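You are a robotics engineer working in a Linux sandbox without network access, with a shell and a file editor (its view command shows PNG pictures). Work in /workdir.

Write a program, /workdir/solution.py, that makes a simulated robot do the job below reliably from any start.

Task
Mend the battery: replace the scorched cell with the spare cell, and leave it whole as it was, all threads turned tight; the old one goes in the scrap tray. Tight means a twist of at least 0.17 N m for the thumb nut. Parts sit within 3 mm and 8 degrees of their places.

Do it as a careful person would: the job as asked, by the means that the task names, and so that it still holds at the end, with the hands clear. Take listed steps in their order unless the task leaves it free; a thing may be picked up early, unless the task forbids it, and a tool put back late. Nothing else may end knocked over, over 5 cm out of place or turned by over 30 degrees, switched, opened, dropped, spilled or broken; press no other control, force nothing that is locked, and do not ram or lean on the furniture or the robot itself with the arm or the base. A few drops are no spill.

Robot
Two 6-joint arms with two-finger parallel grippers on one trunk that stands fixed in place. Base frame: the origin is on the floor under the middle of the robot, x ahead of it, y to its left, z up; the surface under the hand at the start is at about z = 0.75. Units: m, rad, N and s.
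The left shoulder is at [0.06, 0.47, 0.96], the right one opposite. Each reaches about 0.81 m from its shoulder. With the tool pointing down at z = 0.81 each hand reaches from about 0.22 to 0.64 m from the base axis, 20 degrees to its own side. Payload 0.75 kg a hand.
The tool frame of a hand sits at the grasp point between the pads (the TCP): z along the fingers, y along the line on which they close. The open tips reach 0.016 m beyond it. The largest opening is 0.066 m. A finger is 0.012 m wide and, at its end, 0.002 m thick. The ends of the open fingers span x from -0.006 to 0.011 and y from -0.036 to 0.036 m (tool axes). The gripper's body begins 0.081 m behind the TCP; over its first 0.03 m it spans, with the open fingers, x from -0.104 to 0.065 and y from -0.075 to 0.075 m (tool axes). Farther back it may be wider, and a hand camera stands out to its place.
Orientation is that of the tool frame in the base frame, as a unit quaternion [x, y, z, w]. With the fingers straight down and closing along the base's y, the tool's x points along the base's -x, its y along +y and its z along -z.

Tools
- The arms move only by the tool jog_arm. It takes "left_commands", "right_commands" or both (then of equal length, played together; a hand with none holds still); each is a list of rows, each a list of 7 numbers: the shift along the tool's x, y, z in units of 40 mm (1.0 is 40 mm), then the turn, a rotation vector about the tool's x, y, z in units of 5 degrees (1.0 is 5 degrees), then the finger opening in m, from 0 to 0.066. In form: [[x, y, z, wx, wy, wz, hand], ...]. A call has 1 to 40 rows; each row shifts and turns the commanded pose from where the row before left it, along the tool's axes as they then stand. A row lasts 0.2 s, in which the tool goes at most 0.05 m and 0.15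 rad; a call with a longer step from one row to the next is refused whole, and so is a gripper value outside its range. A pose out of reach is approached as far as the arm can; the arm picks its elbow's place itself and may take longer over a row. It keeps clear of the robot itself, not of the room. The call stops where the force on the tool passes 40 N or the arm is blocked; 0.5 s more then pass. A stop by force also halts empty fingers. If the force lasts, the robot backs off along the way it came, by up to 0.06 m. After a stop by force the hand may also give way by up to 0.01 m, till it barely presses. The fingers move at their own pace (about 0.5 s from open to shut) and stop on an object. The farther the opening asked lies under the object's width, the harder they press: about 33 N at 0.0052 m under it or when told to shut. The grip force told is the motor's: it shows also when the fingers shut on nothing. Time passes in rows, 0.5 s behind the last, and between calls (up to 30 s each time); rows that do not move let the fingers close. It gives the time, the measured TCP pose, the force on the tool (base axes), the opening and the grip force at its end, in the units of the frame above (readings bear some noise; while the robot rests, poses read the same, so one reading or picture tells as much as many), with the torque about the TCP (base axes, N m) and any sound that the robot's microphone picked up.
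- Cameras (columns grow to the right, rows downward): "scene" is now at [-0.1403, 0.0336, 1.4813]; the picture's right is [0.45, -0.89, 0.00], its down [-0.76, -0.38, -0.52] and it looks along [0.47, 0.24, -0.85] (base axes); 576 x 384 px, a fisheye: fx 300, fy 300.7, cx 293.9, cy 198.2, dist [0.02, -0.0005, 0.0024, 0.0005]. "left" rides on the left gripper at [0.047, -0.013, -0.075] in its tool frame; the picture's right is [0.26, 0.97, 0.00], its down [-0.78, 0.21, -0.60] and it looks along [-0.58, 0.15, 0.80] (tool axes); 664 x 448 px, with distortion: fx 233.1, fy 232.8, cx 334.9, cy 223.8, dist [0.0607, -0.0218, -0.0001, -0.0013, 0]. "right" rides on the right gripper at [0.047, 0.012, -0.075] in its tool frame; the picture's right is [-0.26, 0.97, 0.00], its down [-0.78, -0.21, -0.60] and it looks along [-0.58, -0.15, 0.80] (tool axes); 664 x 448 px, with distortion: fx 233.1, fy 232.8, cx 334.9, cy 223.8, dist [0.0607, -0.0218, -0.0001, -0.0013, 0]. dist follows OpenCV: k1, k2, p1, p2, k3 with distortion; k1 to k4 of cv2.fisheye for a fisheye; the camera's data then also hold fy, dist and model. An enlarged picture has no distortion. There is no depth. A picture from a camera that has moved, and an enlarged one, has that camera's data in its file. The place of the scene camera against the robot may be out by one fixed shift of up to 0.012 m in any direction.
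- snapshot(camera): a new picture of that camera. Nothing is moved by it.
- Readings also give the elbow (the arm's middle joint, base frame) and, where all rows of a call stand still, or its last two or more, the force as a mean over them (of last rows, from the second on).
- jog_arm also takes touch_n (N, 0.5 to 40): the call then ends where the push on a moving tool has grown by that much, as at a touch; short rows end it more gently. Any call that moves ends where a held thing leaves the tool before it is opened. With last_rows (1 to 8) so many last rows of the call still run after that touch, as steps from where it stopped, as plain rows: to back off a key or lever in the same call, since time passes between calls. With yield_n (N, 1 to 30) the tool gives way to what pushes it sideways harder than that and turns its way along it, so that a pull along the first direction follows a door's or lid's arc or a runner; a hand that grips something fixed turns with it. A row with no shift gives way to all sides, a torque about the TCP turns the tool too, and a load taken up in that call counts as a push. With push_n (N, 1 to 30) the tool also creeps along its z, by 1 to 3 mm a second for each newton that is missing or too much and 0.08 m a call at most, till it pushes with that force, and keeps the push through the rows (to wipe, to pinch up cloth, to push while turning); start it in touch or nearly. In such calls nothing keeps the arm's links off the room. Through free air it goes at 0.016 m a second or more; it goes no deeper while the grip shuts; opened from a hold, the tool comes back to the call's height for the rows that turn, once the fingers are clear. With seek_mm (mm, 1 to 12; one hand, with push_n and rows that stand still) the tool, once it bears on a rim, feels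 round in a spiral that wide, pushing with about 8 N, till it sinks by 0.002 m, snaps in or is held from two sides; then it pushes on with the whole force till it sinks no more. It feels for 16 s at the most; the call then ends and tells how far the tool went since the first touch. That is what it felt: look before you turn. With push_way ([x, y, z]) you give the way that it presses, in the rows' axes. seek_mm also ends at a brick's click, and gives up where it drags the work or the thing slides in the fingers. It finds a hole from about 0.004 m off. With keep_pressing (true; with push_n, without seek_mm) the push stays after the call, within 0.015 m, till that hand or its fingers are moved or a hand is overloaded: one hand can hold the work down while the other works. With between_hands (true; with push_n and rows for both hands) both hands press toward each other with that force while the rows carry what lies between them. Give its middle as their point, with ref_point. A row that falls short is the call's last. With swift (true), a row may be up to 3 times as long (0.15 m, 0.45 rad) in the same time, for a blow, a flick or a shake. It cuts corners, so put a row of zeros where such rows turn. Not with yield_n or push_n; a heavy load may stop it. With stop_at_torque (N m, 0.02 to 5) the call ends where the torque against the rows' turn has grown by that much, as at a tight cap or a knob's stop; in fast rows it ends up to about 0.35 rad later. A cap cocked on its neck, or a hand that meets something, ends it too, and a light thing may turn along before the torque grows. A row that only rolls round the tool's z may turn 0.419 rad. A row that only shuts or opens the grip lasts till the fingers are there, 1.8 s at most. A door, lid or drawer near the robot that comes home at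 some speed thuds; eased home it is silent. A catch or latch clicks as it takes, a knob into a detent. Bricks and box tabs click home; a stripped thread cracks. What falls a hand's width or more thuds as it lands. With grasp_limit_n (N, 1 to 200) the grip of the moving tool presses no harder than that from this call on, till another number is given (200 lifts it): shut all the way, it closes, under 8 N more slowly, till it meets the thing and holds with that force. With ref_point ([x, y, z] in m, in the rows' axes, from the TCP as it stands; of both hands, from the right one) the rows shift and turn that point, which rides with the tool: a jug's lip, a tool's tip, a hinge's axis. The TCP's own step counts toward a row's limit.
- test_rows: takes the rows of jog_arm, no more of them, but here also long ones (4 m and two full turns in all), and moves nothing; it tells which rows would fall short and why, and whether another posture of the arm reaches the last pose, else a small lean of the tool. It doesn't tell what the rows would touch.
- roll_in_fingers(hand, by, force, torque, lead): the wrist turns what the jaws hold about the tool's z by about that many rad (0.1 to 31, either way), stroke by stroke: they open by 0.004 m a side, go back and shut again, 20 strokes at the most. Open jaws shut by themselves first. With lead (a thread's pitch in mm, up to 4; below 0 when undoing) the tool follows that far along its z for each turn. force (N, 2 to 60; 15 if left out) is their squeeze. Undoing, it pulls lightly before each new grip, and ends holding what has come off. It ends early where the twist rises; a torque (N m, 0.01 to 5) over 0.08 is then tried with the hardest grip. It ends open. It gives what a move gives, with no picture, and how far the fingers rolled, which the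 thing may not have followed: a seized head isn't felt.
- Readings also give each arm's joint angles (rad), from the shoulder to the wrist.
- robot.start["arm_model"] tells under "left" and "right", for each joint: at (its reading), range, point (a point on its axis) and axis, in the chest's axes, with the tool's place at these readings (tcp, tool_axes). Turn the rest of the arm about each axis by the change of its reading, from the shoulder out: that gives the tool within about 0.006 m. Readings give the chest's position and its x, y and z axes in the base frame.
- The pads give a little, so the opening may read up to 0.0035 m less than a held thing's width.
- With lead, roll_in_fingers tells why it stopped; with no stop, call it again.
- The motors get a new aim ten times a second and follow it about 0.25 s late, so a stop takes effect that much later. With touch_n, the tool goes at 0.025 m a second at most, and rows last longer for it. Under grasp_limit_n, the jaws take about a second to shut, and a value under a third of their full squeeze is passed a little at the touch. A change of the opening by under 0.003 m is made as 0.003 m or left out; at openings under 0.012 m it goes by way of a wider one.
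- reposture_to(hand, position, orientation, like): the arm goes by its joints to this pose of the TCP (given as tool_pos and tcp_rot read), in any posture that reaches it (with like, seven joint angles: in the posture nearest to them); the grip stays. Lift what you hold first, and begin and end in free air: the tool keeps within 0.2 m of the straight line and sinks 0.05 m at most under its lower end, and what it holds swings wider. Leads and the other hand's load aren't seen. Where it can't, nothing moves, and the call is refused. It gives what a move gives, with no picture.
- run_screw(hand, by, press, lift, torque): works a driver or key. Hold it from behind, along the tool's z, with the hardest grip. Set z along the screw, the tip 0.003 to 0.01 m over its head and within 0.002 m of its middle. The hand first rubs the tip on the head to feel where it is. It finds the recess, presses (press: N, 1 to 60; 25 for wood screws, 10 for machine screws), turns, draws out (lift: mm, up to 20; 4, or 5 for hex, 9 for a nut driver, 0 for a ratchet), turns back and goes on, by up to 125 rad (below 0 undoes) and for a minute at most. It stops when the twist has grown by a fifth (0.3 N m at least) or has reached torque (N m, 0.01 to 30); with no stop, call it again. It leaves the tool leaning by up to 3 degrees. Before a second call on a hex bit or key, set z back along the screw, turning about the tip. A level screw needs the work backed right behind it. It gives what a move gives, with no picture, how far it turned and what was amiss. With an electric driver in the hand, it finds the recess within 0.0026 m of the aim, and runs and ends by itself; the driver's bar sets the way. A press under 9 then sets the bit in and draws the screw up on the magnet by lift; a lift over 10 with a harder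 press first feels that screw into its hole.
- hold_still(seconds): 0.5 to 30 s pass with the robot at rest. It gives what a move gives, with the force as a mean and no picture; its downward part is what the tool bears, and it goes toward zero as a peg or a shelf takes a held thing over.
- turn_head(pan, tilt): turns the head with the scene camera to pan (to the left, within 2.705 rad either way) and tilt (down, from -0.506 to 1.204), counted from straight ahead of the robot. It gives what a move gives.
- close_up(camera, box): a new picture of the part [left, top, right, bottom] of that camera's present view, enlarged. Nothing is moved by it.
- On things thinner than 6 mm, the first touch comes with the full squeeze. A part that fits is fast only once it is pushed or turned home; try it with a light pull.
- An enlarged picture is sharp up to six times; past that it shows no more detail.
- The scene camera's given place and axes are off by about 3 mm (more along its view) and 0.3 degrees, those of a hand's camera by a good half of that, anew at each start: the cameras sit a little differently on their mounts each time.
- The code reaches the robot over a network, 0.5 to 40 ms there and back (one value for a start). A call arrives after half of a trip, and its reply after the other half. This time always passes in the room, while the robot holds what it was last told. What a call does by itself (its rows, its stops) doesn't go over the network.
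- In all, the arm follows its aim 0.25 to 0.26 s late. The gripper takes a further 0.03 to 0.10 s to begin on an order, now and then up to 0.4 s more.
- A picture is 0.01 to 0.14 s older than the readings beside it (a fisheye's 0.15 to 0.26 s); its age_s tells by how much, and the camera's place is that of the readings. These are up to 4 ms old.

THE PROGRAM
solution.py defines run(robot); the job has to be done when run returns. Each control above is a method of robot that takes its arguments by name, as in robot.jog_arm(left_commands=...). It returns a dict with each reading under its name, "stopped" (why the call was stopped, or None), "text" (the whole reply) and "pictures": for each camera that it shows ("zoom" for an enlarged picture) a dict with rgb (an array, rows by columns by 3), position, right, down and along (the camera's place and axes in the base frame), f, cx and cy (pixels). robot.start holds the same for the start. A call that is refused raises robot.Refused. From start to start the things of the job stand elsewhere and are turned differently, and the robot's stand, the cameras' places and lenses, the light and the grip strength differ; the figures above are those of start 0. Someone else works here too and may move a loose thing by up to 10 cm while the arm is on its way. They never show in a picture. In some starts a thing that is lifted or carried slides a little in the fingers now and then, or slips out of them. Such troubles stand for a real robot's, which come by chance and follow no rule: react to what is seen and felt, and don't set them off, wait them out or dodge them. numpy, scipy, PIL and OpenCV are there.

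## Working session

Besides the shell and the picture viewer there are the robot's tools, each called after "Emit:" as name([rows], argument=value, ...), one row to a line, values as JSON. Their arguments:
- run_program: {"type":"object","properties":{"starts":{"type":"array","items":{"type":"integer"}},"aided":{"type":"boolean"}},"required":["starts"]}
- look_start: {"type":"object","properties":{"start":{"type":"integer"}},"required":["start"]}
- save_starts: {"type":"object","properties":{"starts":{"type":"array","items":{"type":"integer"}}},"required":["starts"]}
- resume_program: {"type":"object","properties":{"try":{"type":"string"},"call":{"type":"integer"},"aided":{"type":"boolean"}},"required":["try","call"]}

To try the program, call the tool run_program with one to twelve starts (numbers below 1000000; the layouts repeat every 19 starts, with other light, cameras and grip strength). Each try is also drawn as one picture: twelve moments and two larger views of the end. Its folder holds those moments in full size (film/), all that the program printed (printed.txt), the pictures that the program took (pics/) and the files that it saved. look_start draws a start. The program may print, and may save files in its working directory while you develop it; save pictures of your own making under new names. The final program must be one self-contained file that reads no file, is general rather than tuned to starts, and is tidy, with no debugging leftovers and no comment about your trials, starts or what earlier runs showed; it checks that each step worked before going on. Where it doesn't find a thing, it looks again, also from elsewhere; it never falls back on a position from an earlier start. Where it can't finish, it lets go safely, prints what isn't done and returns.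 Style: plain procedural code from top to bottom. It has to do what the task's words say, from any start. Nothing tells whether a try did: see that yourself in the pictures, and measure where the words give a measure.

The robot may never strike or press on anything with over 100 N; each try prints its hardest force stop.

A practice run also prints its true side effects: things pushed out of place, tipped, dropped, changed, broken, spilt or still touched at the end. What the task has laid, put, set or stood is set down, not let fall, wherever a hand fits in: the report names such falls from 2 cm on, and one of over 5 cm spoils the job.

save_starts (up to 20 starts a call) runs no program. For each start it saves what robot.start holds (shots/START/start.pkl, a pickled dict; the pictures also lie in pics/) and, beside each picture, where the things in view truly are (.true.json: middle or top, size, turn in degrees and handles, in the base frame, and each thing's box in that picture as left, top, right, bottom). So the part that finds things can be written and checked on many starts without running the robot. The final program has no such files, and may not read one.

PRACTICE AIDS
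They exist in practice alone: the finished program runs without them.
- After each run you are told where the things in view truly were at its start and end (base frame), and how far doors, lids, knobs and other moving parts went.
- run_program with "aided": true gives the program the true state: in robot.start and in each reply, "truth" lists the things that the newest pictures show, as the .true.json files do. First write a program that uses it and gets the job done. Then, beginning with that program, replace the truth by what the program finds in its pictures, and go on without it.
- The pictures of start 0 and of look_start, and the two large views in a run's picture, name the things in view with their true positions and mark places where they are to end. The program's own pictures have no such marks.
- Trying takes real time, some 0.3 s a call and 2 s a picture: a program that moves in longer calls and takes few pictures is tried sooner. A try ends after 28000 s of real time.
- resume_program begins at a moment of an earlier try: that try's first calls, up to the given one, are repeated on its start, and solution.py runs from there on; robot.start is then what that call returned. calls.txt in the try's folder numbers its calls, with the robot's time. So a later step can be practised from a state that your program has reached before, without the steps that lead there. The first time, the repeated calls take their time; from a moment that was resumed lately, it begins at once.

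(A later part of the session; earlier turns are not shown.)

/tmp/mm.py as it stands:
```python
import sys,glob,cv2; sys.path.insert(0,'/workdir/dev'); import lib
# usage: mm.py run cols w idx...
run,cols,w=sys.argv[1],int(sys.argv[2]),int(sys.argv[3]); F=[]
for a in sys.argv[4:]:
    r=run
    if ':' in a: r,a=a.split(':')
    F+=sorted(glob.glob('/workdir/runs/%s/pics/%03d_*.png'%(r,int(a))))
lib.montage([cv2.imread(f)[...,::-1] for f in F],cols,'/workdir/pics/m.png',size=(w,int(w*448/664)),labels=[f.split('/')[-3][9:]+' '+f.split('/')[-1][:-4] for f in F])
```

```bash
cd /workdir && python /tmp/mm.py 047_start359 3 520 361 362 370 372 373 375; cp pics/m.png pics/m359.png; awk '$1>335 && $1<375' runs/047_start359/calls.txt | awk '{printf "%s:%s:%s ", $1,$2,substr($4,1,4)} END{print ""}'; cat src/f_see.py src/e_room.py
```

```text
336:487.4:clos 337:495.4:jog_ 338:495.4:snap 339:503.1:jog_ 340:503.1:snap 341:503.1:clos 342:503.4:clos 343:503.5:clos 344:503.6:clos 345:510.0:jog_ 346:510.0:snap 347:516.2:jog_ 348:516.2:snap 349:516.2:clos 350:516.5:clos 351:516.6:clos 352:516.8:clos 353:524.2:jog_ 354:524.2:snap 355:531.9:jog_ 356:531.9:snap 357:532.0:clos 358:532.2:clos 359:532.3:clos 360:532.4:clos 361:538.8:jog_ 362:538.8:snap 363:544.9:jog_ 364:544.9:snap 365:544.9:clos 366:545.1:clos 367:545.3:clos 368:545.4:clos 369:552.7:jog_ 370:552.7:snap 371:560.1:jog_ 
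# ---------------------------------------------------------------- looking

# Corners of a finger's rubber face (mm, from its inner side), and the edges between them that show clearly.
FINGER_CORNERS = A([[8.63, 0.6, 16.91], [-1.3, 0.22, 15.95], [-17.34, 4.46, -30], [13.6, 11.61, -8]])
FINGER_EDGES = [(0, 1, 0.15, 0.85, 8), (1, 2, 0.05, 0.95, 20), (0, 3, 0.1, 0.95, 20)]

# How far a pose may be off: three spreads in mm and three in degrees.
ON_A_SURFACE = [5, 5, 0.01, 0.01, 0.01, 5]
LYING = [5, 5, 1.5, 2, 2, 5]
FALLEN = [5, 5, 5, 8, 8, 8]
IN_THE_PACK = [0.3, 0.3, 1, 0.3, 0.3, 0.3]
IN_HAND = [2, 0.5, 2, 1.5, 4, 1.5]
STILL_IN_HAND = [2, 0.5, 0.15, 1.5, 4, 1.5]
HAND_SPREAD = [6, 6, 6, 3, 3, 3]
SCENE_SPREAD = [0.01, 0.01, 8, 0.2, 0.2, 0.01]
# How many pixels from its expected place an edge is sought, round after round.
FAR, NEAR, CLOSE = (32, 24, 12, 6, 3, 3), (14, 7, 3, 3), (6, 3, 3)

PLAN_STEP = 0.002
PLAN = np.stack(np.meshgrid(np.arange(0.1, 0.8, PLAN_STEP), np.arange(-0.55, 0.65, PLAN_STEP), indexing="ij"), -1)


def tone(rgb):
    """A power that brings back washed-out colours, and gains that make the table look as it should."""
    clipped = rgb.max(-1) >= 252
    power = np.float32(1 + 3 * max(0, clipped.mean() - 0.08))
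    light = rgb[~clipped] + 1.0
    level = np.percentile(light.min(1), 80)
    light = light[light.min(1) >= level]
    tint = np.median(light / light.mean(1, keepdims=True), 0)
    return power, np.float32([1.03, 1, 0.97] / tint * max(1, 130 / level))


def beside_fingers(view, gap):
    """The part of a hand camera's picture that its fingers leave free."""
    free = np.ones(view["rgb"].shape[:2], np.uint8)
    for sign in (-1, 1):
        for pair in zip(FINGER, FINGER[1:]):
            X = (skin(pair, 9) + [0, gap / 2 - 0.5 * MM, 1.5 * MM]) * [1, sign, 1]
            C = carry(inv(view["mount"]), X)
            u = np.clip(pixels(view, C[C[:, 2] > 0.005]), -20000, 20000)
            cv2.fillConvexPoly(free, cv2.convexHull(u.astype(np.int32)), 0)
    return free


def mount_error(view, gap):
    """How well a hand camera shows the fingers' edges, and how far they put it from its given place."""
    X, along = [], []
    for sign in (1, -1):
        corners = (FINGER_CORNERS * MM + [0, gap / 2, 0]) * [1, sign, 1]
        for a, b, first, last, count in FINGER_EDGES:
            X += [corners[a] + s * (corners[b] - corners[a]) for s in np.linspace(first, last, count)]
            along += [unit(corners[b] - corners[a])] * count
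    X, along = A(X), A(along)
    inside = np.c_[np.full(len(X), 0.003), np.sign(X[:, 1]) * (gap / 2 + 0.004), np.full(len(X), -0.005)]
    across = unit(np.cross(X - view["mount"][:3, 3], along))
    across *= np.sign(np.sum(across * (X - inside), 1))[:, None]
    marks = dict(X=X, local=X, along=along, across=across, owner=np.full(len(X), "fingers"),
                 before=np.full(len(X), COLOURS.index("black")), after=np.zeros(len(X), int), grain=np.ones(len(X)),
                 glossy=np.zeros(len(X), bool))
    loose = dict(view, node="lens", mount=pose())
    W = np.diag(np.repeat([1.5 * MM, 0.15 * DEG], 3) ** -2.0)
    results = []
    for x, y in ((0, 0), (3, 0), (-3, 0), (0, 3), (0, -3)):
        WORLD.update(lens=dict(T=view["mount"] @ pose([x * MM, y * MM, 0])), fingers=dict(T=pose()))
        for span in (10, 6, 3, 3):
            lines = find_edges(loose, marks, span)
            for width in np.geomspace(span, 0.4, 6):
                miss, J = slopes(loose, lines, ["lens"])
                w = 4 * lines["found"] / (1 + (miss / width) ** 2) ** 2
                pull = J.T @ (w * miss) + W @ between(view["mount"], at("lens"))
                place("lens", nudge(at("lens"), -np.linalg.solve(J.T @ (J * w[:, None]) + W, pull)))
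        error = between(view["mount"], at("lens"))
        results.append((np.sum(lines["found"] / (1 + miss ** 2)) - 0.3 * error @ W @ error, *error))
    del WORLD["lens"], WORLD["fingers"]
    return max(results)


def as_view(camera, view, whole=False):
    """A picture made ready for fitting. A hand camera's first whole pictures also measure its mount."""
    axes = Rotation.from_matrix(A([view["right"], view["down"], view["along"]], float).T).as_matrix()
    power, gain = NOW.setdefault(camera + " tone", tone(view["rgb"]))
    view = dict(view, node=camera, rgb=255 * np.minimum(view["rgb"] * gain / 255, 1) ** power, close=False)
    if camera == "scene":
        WORLD.setdefault("scene", dict(T=pose(view["position"])))
        return dict(view, mount=pose(R=axes))
    arm, gap = ARMS[camera], NOW[camera + "_finger_gap"]
    if whole and arm["gap"] > 0 and len(arm["mount_errors"]) < 9:
        given = inv(reading(camera)) @ pose(view["position"], axes)
        arm["mount_errors"].append(mount_error(dict(view, mount=given), gap))
        better_half = sorted(arm["mount_errors"])[len(arm["mount_errors"]) // 2:]
        arm["mount"] = nudge(given, np.median(better_half, 0)[1:])
    view["mount"] = arm["mount"]
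    view["free"] = beside_fingers(view, gap)
    return view


def picture(camera):
    NOW[camera + " view"] = as_view(camera, NOW["robot"].snapshot(camera=camera)["pictures"][camera], whole=True)
    return NOW[camera + " view"]


def close_up(camera, X, half):
    """An enlarged picture round the point X, of at least so many metres each way."""
    view = NOW[camera + " view"]
    height, width = view["rgb"].shape[:2]
    sideways = camera_pose(view)[:3, :2].T * half
    size = np.abs(project(view, X + sideways) - project(view, X - sideways)).max() / 2
    size = np.clip(size, 32, height / 2 - 1) * A([1 if camera == "scene" else width / height, 1])
    middle = np.clip(project(view, X), size, [width, height] - size)
    box = [int(b) for b in (*(middle - size), *(middle + size))]
    return as_view(camera, NOW["robot"].close_up(camera=camera, box=box)["pictures"]["zoom"])


def things():
    return [name for name in WORLD if WORLD[name].get("shape")]


def shown(count, share=0.55):
    """Whether enough of a thing's edges were found where the model has them. After setbacks fewer will do."""
    return count[0] >= max(12, (share - 0.03 * NOW["setbacks"]) * count[1])


def total(tally, name):
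    """The edge points found and sought on a thing and on all that rides on it."""
    return np.sum([tally[rider] for rider in riders(name)], 0)


def spread(name):
    """How far a thing may be off its pose in the model, by how it rests."""
    on = WORLD[name]["on"]
    if on:
        return IN_HAND if on in SIDES else IN_THE_PACK
    return FALLEN if WORLD[name]["fallen"] else LYING if abs(at(name)[2, 2]) < 0.7 else ON_A_SURFACE


def in_view(name, points):
    """Whether so many edge points are enough to tell where a thing is."""
    return points > (40 if WORLD[name]["kind"] in SMALL else 18)


def look(side, free, zoom=(), spans=NEAR):
    """Corrects the poses of the hand, of the loose things in view and of the free ones by the hand's camera.

    zoom gives points to enlarge. Tells for each thing how many edge points were found, and how many sought."""
    views = [dict(picture(side), close=True)]
    roots = [family(name)[-1] for name in edge_points(views[0], things())["owner"]]
    loose = [name for name in things() if name not in ("mat", *free) and in_view(name, roots.count(name))]
    small = [name for name in loose if WORLD[name]["kind"] in SMALL]
    before = {name: inv(carrier(name)) @ at(name) for name in (*small, *free)}
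    # The hand comes first: while its pose is rough, the things beside would catch on the wrong edges.
    fit(views, [name for name in things() if name not in small], {side: HAND_SPREAD, **free}, spans[:-1])
    every = {side: HAND_SPREAD, **{name: spread(name) for name in loose}, **free}
    tally = fit(views, things(), every, CLOSE if spans == CLOSE else NEAR)
    if len(zoom):
        views += [dict(close_up(side, X, 0.025), close=True) for X in zoom]
        if np.linalg.norm(np.subtract(views[-1]["position"], views[0]["position"])) > 0.5 * MM:
            note(NOW["robot"].hold_still(seconds=0.5))
            return look(side, free, zoom, spans)
        tally = fit(views, things(), every, CLOSE)
    for name, T in before.items():
        if not shown(total(tally, name)):
            place(name, carrier(name) @ T)
    calibrate(side)
    return tally


def from_above(view, z):
    """The picture laid on the plan of the table at the height z, and the points of that plan."""
    X = np.dstack([PLAN, np.full(PLAN.shape[:2], z)])
    return cv2.remap(view["rgb"], np.float32(project(view, X)), None, cv2.INTER_LINEAR, borderValue=(-1, -1, -1)), X


def unexplained(view, X, colour):
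    """Whether the model has nothing of this colour where the picture shows the points."""
    eye = camera_pose(view)[:3, 3]
    return ~np.isin(cast(things(), eye, unit(X - eye))[1], (COLOURS.index(colour), -1))


def dark_spots(view, z):
    """The points at the height z that are far darker than nearly all round them, for no known reason."""
    rgb, X = from_above(view, z)
    level = cv2.blur(np.log(np.where(rgb < 0, 0, rgb).max(-1) + 10), (7, 7))
    ring = [np.roll(level, np.int32(12 * about_z(angle)[:2, 0]), (0, 1)) for angle in YAWS]
    contrast = np.percentile(ring, 20, axis=0) - level
    X = X[(contrast > 0.4) & (contrast == cv2.dilate(contrast, np.ones((11, 11))))]
    return [(point, 0) for point in X[unexplained(view, X, "black")]]


def patches(view, colour, z, areas):
    """Middles and directions of the patches of a colour that no known thing explains, the largest first."""
    rgb, X = from_above(view, z)
    maps = colour_maps(np.maximum(rgb, 0))
    mask = (maps[..., COLOURS.index(colour)] > 0.5) & (maps[..., COLOURS.index("black")] < 0.5)
    mask[mask] = unexplained(view, X[mask], colour)
    mask = cv2.morphologyEx(np.uint8(mask), cv2.MORPH_OPEN, np.ones((2, 2)), anchor=(0, 0))
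    count, labels = cv2.connectedComponents(cv2.dilate(mask, np.ones((max(3, int(areas[0] ** 0.5 / 8)),) * 2)))
    found = []
    for k in range(1, count):
        points = PLAN[(labels == k) & (mask > 0)]
        area = len(points) * PLAN_STEP ** 2 / MM ** 2
        if areas[0] < area < areas[1]:
            middle, size, angle = cv2.minAreaRect(np.float32(points))
            found.append((area, A([*middle, z]), angle * DEG + (size[0] < size[1]) * np.pi / 2))
    return [item[1:] for item in sorted(found, key=lambda item: -item[0])]


def best_guess(view, name, poses, spans=FAR, free=None):
    """Tries the guessed poses of a thing on a picture and keeps the best.

    Tells how many of its edge points were found, or 0 if the picture does not show it."""
    def attempt(T, view, spans):
        place(name, T)
        found, sought = total(fit([view], riders(name), {name: free or spread(name)}, spans), name)
        return found / (sought + 20), (found, sought), at(name)

    _, count, T = max((attempt(T, view, spans) for T in poses), key=lambda result: result[0])
    there = shown(count)
    if WORLD[name]["kind"] in SMALL and not view["close"] and shown(count, 0.25):
        # Glare may wash out its colours, and other things share them, so its outline decides.
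        _, count, T = attempt(T, dict(view, close=True), CLOSE)
        there = shown(count, 0.85)
    place(name, T if there else NOWHERE)
    return count[0] if there else 0


# ---------------------------------------------------------------- keeping clear

# Cross sections (z, x from, x to, y from, y to) in mm: a finger from its inner face, and the parts of the body.
FINGER = [(16, -3, 10, 0, 3), (-8, -10, 15, 0, 13), (-25, -16, 25, 0, 22), (-45, -20, 31, 0, 27), (-81, -20, 25, 0, 27)]
BODY = [[(-81, -35, 35, -75, 75), (-112, -35, 35, -75, 75)], [(-81, -104, 65, -28, 28), (-140, -104, 40, -28, 28)],
        [(-63, 35, 60, -25, 25), (-81, 35, 60, -25, 25)], [(-112, -40, 40, -40, 40), (-230, -40, 40, -40, 40)]]
MARGINS = A([[-80, -25, 0], [12, 9, 4]]) * MM  # the room that the hand needs, by the place along it


def skin(sections, spacing):
    """Points on the surface through these cross sections."""
    points = []
    for first, last in zip(A(sections, float), A(sections[1:], float)):
        for z, x0, x1, y0, y1 in np.linspace(first, last, int(abs(last[0] - first[0]) / spacing) + 2):
            xs, ys = (np.linspace(a, b, int((b - a) / spacing) + 2) for a, b in ((x0, x1), (y0, y1)))
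            points += [(x, y, z) for x in xs for y in ys if z == sections[0][0] or x in (x0, x1) or y in (y0, y1)]
    return A(points) * MM


FINGER_SKIN = skin(FINGER, 9)
BODY_SKIN = np.concatenate([skin(part, 18) for part in BODY])


def fingers(gap):
    one = FINGER_SKIN + [0, gap / 2, 0]
    return np.r_[one, one * [1, -1, 1]]


def outline(name):
    """Points on a thing and on what rides on it, in its own frame."""
    points = [np.zeros((0, 3))]
    for other in riders(name):
        for piece in WORLD[other].get("shape", []):
            rim = piece["points"][::2, :2]
            heights = np.linspace(*piece["z"], int(piece["half"][2] / (5 * MM)) + 2)
            points += [carry(inv(at(name)) @ at(other), np.c_[rim, np.full(len(rim), z)]) for z in heights]
    return np.concatenate(points)


def distance(X, skip=()):
    """How near each point comes to the things that stand about or to the space under them."""
    nearest = np.full(len(X), 1.0)
    low, high = X.min(0), X.max(0)
    for name, thing in WORLD.items():
        if name in skip or family(name)[-1] in SIDES:
            continue
        for piece in thing.get("shape", []) + thing.get("solid", []):
            middle = carry(thing["T"], piece["middle"])
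            if piece["half"].min() < 0.1 * MM or \
                    np.linalg.norm(middle - np.clip(middle, low, high)) > np.linalg.norm(piece["half"]) + 0.04:
                continue
            out = np.abs((X - middle) @ thing["T"][:3, :3]) - piece["half"]
            if abs(thing["T"][2, 2]) > 0.99:
                out[X[:, 2] < middle[2], 2] = 0
            flat = np.linalg.norm(np.maximum(out[:, :2] + piece["r"], 0), axis=1) - piece["r"]
            nearest = np.minimum(nearest, np.hypot(np.maximum(flat, 0), np.maximum(out[:, 2], 0)))
    return nearest


def room(X, skip=()):
    """How near the points come to the things or to the table."""
    return min(distance(X, skip).min(), X[:, 2].min() - TABLE_TOP)


def crowding(side, T, gap, skip=()):
    """How hemmed in the hand is at T, the things to skip aside; infinite if it has no room or does not reach.

    After setbacks less room will do."""
    if not in_reach(side, T) or joints_for(side, above(T, 0.04))[2] < 22 * DEG:
        return np.inf
    points = np.r_[BODY_SKIN, fingers(gap)]
    X = carry(above(T, 0.003), points)
    needed = np.interp(points[:, 2], *MARGINS) * (1 - 0.12 * NOW["setbacks"])
    spare = np.minimum(distance(X, skip), X[:, 2] - TABLE_TOP) - needed
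    return 0.005 / (spare[points[:, 2] < -0.01].min() + 0.002) if spare.min() > 0 else np.inf


def strain(side, T):
    """How awkward a pose is for an arm: a leaning hand, a stretched elbow, a straight or twisted wrist."""
    q = joints_for(side, T)
    if not np.all((LOWEST < q) & (q < HIGHEST)):
        return np.inf
    return (np.arccos(min(-T[2, 2], 1)) / (30 * DEG) + max(0, 55 - q[2] / DEG) / 15 + max(0, 30 - q[4] / DEG) / 15
            + (q[3] ** 2 + q[5] ** 2) / 6)


def travel(side, goal):
    """Takes the hand up, over and down to the goal, no higher than it and its load need."""
    X = np.r_[BODY_SKIN, fingers(NOW[side + "_finger_gap"]), fingers(ARMS[side]["gap"]), outline(side)]
    for height in np.arange(0, 0.32, 0.02):
        level = min(at(side)[2, 3], goal[2, 3]) + height
        tops = [pose([*T[:2, 3], max(level, T[2, 3])], T[:3, :3]) for T in (at(side), goal)]
        tops = [drawn_in(side, T) for T in tops]
        steps = line(side, joints_for(side, tops[0]), joints_for(side, tops[1]), 0.015)
        if all(room(carry(true_pose(side, q), X)) > 0.018 for q in steps):
            move(side, tops[0], tops[0], tops[1], tops[1], goal)
            return
    raise Mishap(f"the {side} hand has no free way")


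def drawn_in(side, T):
    """T, brought towards the shoulder if the arm would be stretched out there."""
    while joints_for(side, T)[2] < 22 * DEG:
        T = pose(T[:3, 3] + 0.005 * unit((SHOULDER[side] - T[:3, 3]) * [1, 1, 0]), T[:3, :3])
    return T


def parked(side, swing=35 * DEG):
    yaw = swing if side == "right" else -swing
    return tool(SHOULDER[side] + about_z(yaw) @ [0.24, 0, 0.13], yaw)


def park(side):
    if np.linalg.norm(at(side)[:3, 3] - parked(side)[:3, 3]) > 0.03:
        travel(side, parked(side))
```

View /workdir/pics/m359.png

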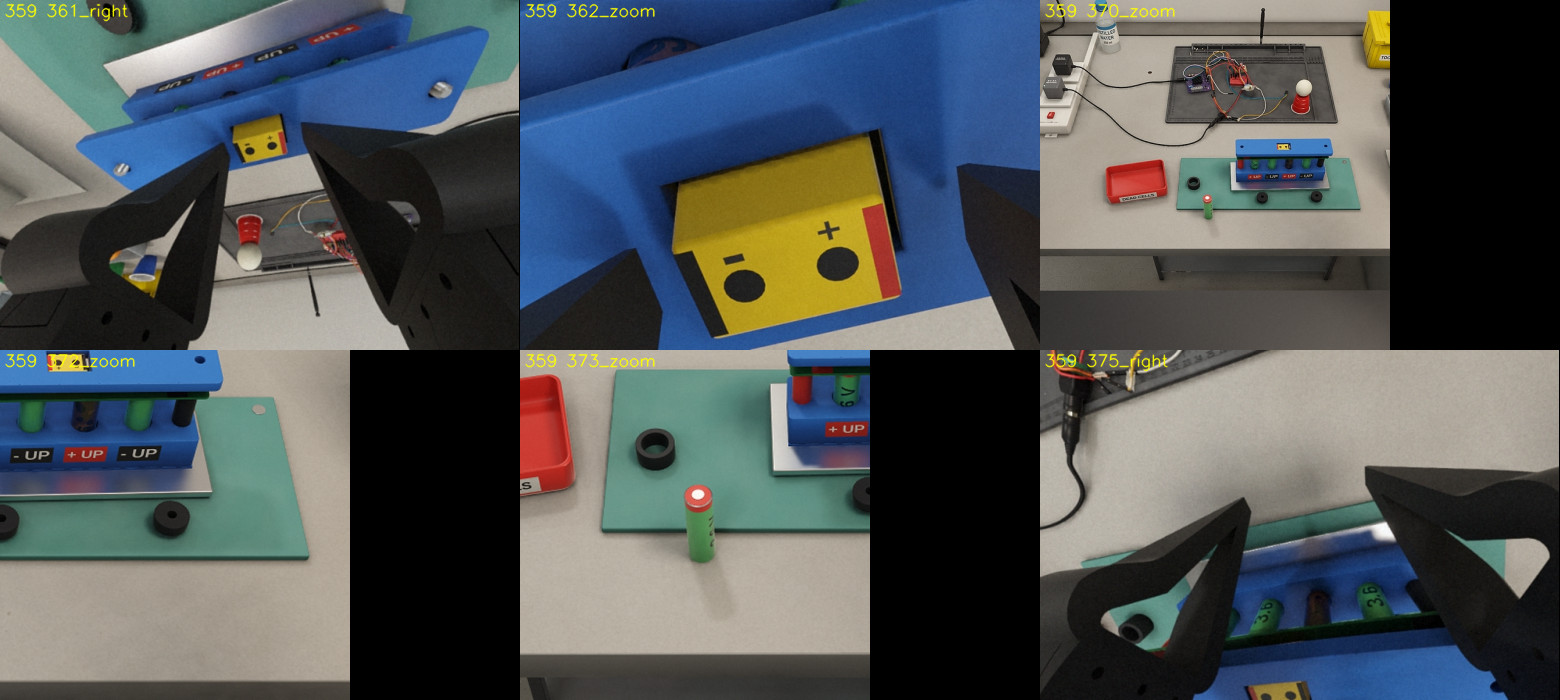

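```bash
cd /workdir && cat src/b_shapes.py; cat dev/sol_job.py; cat /tmp/dry1.sh; sed -n 1,200p src/a_base.py | grep -n "def \|^[A-Z]" ; grep -n "def fit" -A42 src/c_fit.py
```

```text
# ---------------------------------------------------------------- shapes of the things (mm)

def prism(colour, hx, hy, z0, z1, r=0.0, x=0.0, y=0.0, edges="tbs"):
    """An upright block with rounded corners. edges: whether its top, bottom and sides are sought."""
    steps = 8 if r >= 3 else 4 if r else 0
    ring = []
    for k, (sx, sy) in enumerate([(1, 1), (-1, 1), (-1, -1), (1, -1)]):
        for a in np.linspace(0, np.pi / 2, steps + 1) + k * np.pi / 2:
            ring.append([x + sx * (hx - r) + r * np.cos(a), y + sy * (hy - r) + r * np.sin(a)])
    ring = A(ring) * MM
    ring = ring[np.linalg.norm(np.roll(ring, -1, 0) - ring, axis=1) > 1e-6]
    side = np.roll(ring, -1, 0) - ring
    length = np.linalg.norm(side, axis=1)
    along = np.c_[unit(side), np.zeros(len(ring))]
    normals = np.r_[np.cross(along, UP), [UP, -UP]]
    ends = np.cumsum(length)
    count = int(ends[-1] / np.clip(ends[-1] / 48, 1 * MM, 4 * MM))
    way = (np.arange(count) + 0.5) * ends[-1] / count
    k = np.searchsorted(ends, way)
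    rim = ring[k] + along[k, :2] * (way - ends[k] + length[k])[:, None]
    levels = [z for z, name in ((z1, "t"), (z0, "b")) if name in edges]
    return dict(colour=colour, ring=ring, normals=normals, z=(z0 * MM, z1 * MM), r=r * MM, sides="s" in edges,
                limits=np.r_[np.sum(normals[:-2, :2] * ring, 1), z1 * MM, -z0 * MM],
                middle=A([x, y, (z0 + z1) / 2]) * MM, half=A([hx, hy, (z1 - z0) / 2]) * MM,
                points=np.concatenate([np.zeros((0, 3))] + [np.c_[rim, np.full(count, z * MM)] for z in levels]),
                tangents=np.tile(along[k], (len(levels), 1)))


def disc(colour, r, z0, z1, x=0.0, y=0.0, edges="tbs"):
    return prism(colour, r, r, z0, z1, r, x, y, edges)


TABLE_TOP, MAT_TOP = 0.75, 0.756
SLOTS = (57, 19, -19, -57)
POSTS = (88, -88)
CELLS = ("first cell", "second cell", "third cell", "fourth cell")
NUTS = {"nut on the red post": POSTS[0], "nut on the black post": POSTS[1]}
SLOT_FLOOR, SLOT_TOP, POST_TOP, COVER_TOP, STUD_TOP = 9.7, 37.9, 75, 85, 91
CELL_LENGTH, CELL_RADIUS = 65, 9
SMALL = ("cell", "nut")  # the kinds of things that are small and glossy

MAT = [prism("teal", 74.8, 199.8, -6, 0, 2), disc("black", 14, 0, 14, -10, 165),
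       disc("hole", 10, 14, 14.05, -10, 165, edges="")]
# The sides of the holder's steel plate mirror the mat.
HOLDER = [prism("teal", 41.4, 109.4, 0, 7.6, edges=""), prism("any", 41.4, 109.4, 7.6, 7.7, edges="t"),
          prism("blue", 20, 97.9, 7.7, SLOT_TOP, 3, edges="ts"),
          disc("red", 6.9, SLOT_TOP, POST_TOP, y=POSTS[0]), disc("black", 6.9, SLOT_TOP, POST_TOP, y=POSTS[1])]
HOLDER += [disc("hole", 3, POST_TOP, STUD_TOP, y=y, edges="") for y in POSTS]
HOLDER += [prism(("red", "black")[k % 2], 0.05, 15, 18, 33.8, x=-20.05, y=y) for k, y in enumerate(SLOTS)]
HOLDER += [disc("black", 9.7, SLOT_TOP, SLOT_TOP + 0.05, y=y, edges="t") for y in SLOTS]
BOARD = [prism("green", 15, 98, 0, 2), prism("yellow", 7.9, 12.7, 2, 22.1)]
BOARD += [disc("any", 2.6, 22.1, 22.15, y=y, edges="t") for y in (6, -6)]
BOARD += [prism("any", 7, 1.25, 22.1, 22.15, y=y, edges="t") for y in (11.6, -11.6)]
COVER = [prism("blue", 21.9, 100.8, 0.2, 7.9, 4), prism("black", 9.5, 14.6, 7.9, 7.95, edges="t")]
NUT = [disc("black", 8.5, 0, 4), disc("black", 12.33, 4, 12.75), disc("black", 3.3, -0.05, 12.8, edges="tb")]
TRAY = [prism("red", 62, 42, 0, 4, 6, edges="")]
TRAY += [prism("red", 58, 1.5, 4, 28, y=y, edges="t") for y in (43.5, -43.5)]
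TRAY += [prism("red", 1.5, 38, 4, 28, x=x, edges="t") for x in (63.5, -63.5)]
TRAY += [disc("hole", 6, 4, 28, x, y, edges="") for x in (59, -59) for y in (39, -39)]
# What the hands keep out of, seen from the mat: the leaflet beyond its end and the bench gear behind it.
SURROUNDINGS = [prism("any", 160, 250, -6, 270, x=10, y=-469), prism("any", 150, 700, -6, 90, x=350)]
PLATFORM = [prism("any", 200, 700, 0, 835, x=-22)]  # the robot's own, in the base frame


def cell_shape(scorched=False):
    """A cell about its middle, with its plus end towards z."""
    body, band, button = ("brown", "brown", "white") if scorched else ("green", "red", "any")
    return [disc(body, CELL_RADIUS, -32.3, 25.7), disc(band, CELL_RADIUS, 25.7, 31.6),
            disc(button, 4.3, 31.6, 32.4, edges="t"), disc("any", CELL_RADIUS - 0.1, -32.4, -32.3, edges="")]


import sys; sys.path.insert(0,'/workdir/dev')
from dbg import *
def job(robot):
    S['max_recover']=8
    core.run(robot)
def run(robot): guarded(job,robot)
#!/bin/bash
cd /workdir; echo "$1: $(python dev/dry.py runs/$1/cp_found.pkl PLAN,PRINT 2>&1 | awk '/PLAN/{ if($4=="scorched"||$4=="spare") printf "%s-%s ", $4,$7; next} {print}' | tail -3 | tr '\n' ' ')"
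3:The program keeps a model of the things (WORLD) and lays it over the pictures, edge on edge.
4:That tells where each thing is, and where a hand truly is, which its readings only roughly do.
5:The job itself is the list STEPS near the end. A step that goes wrong raises Mishap; the things
8:Poses are 4 x 4 matrices in the base frame; lengths are in m and angles in rad unless noted.
16:A = np.array
17:MM = 0.001
18:DEG = np.pi / 180
19:UP = A([0.0, 0.0, 1.0])
21:WORLD = {}  # name -> pose "T", "shape" and, if it rides on another thing or a hand, "on"
22:ARMS = {}  # side -> commanded pose and opening, and what is known of that arm's errors
23:NOW = {}  # the robot and its latest readings
32:def unit(v):
36:def turn(vector):
40:def turn_of(R):
44:def about_y(angle):
48:def about_z(angle):
52:def pose(p=(0, 0, 0), R=np.eye(3)):
58:NOWHERE = pose([0, 0, 9])
61:def inv(T):
65:def carry(T, X):
69:def nudge(T, d):
74:def between(T0, T1):
79:def above(T, height):
83:def heading(v):
87:def at(name):
91:def family(name):
96:def riders(name):
101:def carrier(name):
106:def load(side):
110:def place(name, T):
197:def fit(views, used, free, spans=(12, 6, 3, 3)):
198-    """Moves the free things till the edges of the used ones lie where the views show them.
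199-
200-    free gives each one's spread: three in mm and three in degrees, in the axes of what carries it.
201-    Gives, for each used thing, how many of its edge points were found in place and how many were sought."""
202-    first = {name: inv(carrier(name)) @ at(name) for name in free}
203-    for span in spans:
204-        every = []
205-        for view in views:
206-            lines = find_edges(view, edge_points(view, used), span)
207-            lines["local"] = np.zeros_like(lines["X"])
208-            for name in set(lines["owner"]):
209-                mine = lines["owner"] == name
210-                lines["local"][mine] = carry(inv(at(name)), lines["X"][mine])
211-            every.append(lines)
212-        for width in np.geomspace(span, max(span / 5, 0.7), 5):
213-            H, b = np.zeros((6 * len(free),) * 2), np.zeros(6 * len(free))
214-            for view, lines in zip(views, every):
215-                lines["miss"], J = slopes(view, lines, free)
216-                w = lines["found"] / (1 + (lines["miss"] / width) ** 2) ** 2 / max(1, width) ** 2
217-                H += J.T @ (J * w[:, None])
218-                b -= J.T @ (w * lines["miss"])
219-            for k, (name, leeway) in enumerate(free.items()):
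220-                T0 = carrier(name) @ first[name]
221-                axes = np.kron(np.eye(2), carrier(name)[:3, :3])
222-                W = axes @ np.diag((A(leeway) * np.repeat([MM, DEG], 3)) ** -2.0) @ axes.T
223-                H[6 * k:6 * k + 6, 6 * k:6 * k + 6] += W
224-                b[6 * k:6 * k + 6] -= W @ between(T0, at(name))
225-            step = np.linalg.solve(H, b).reshape(-1, 6)
226-            for name, d in sorted(zip(free, step), key=lambda item: -len(family(item[0]))):
227-                place(name, nudge(at(name), d))
228-    tally = {}
229-    for name in used:
230-        good = sum(np.sum((l["owner"] == name) & l["found"] & (np.abs(l["miss"]) < 2)) for l in every)
231-        tally[name] = (int(good), int(sum(np.sum(l["owner"] == name) for l in every)))
232-    for view, lines in zip(views, every):
233-        view["lines"] = lines
234-    return tally
235-
236-
```

```bash
cd /workdir && python /tmp/mm.py 047_start359 2 760 370 371 375 407; cp pics/m.png pics/m359.png
```

```text
(no output)
```

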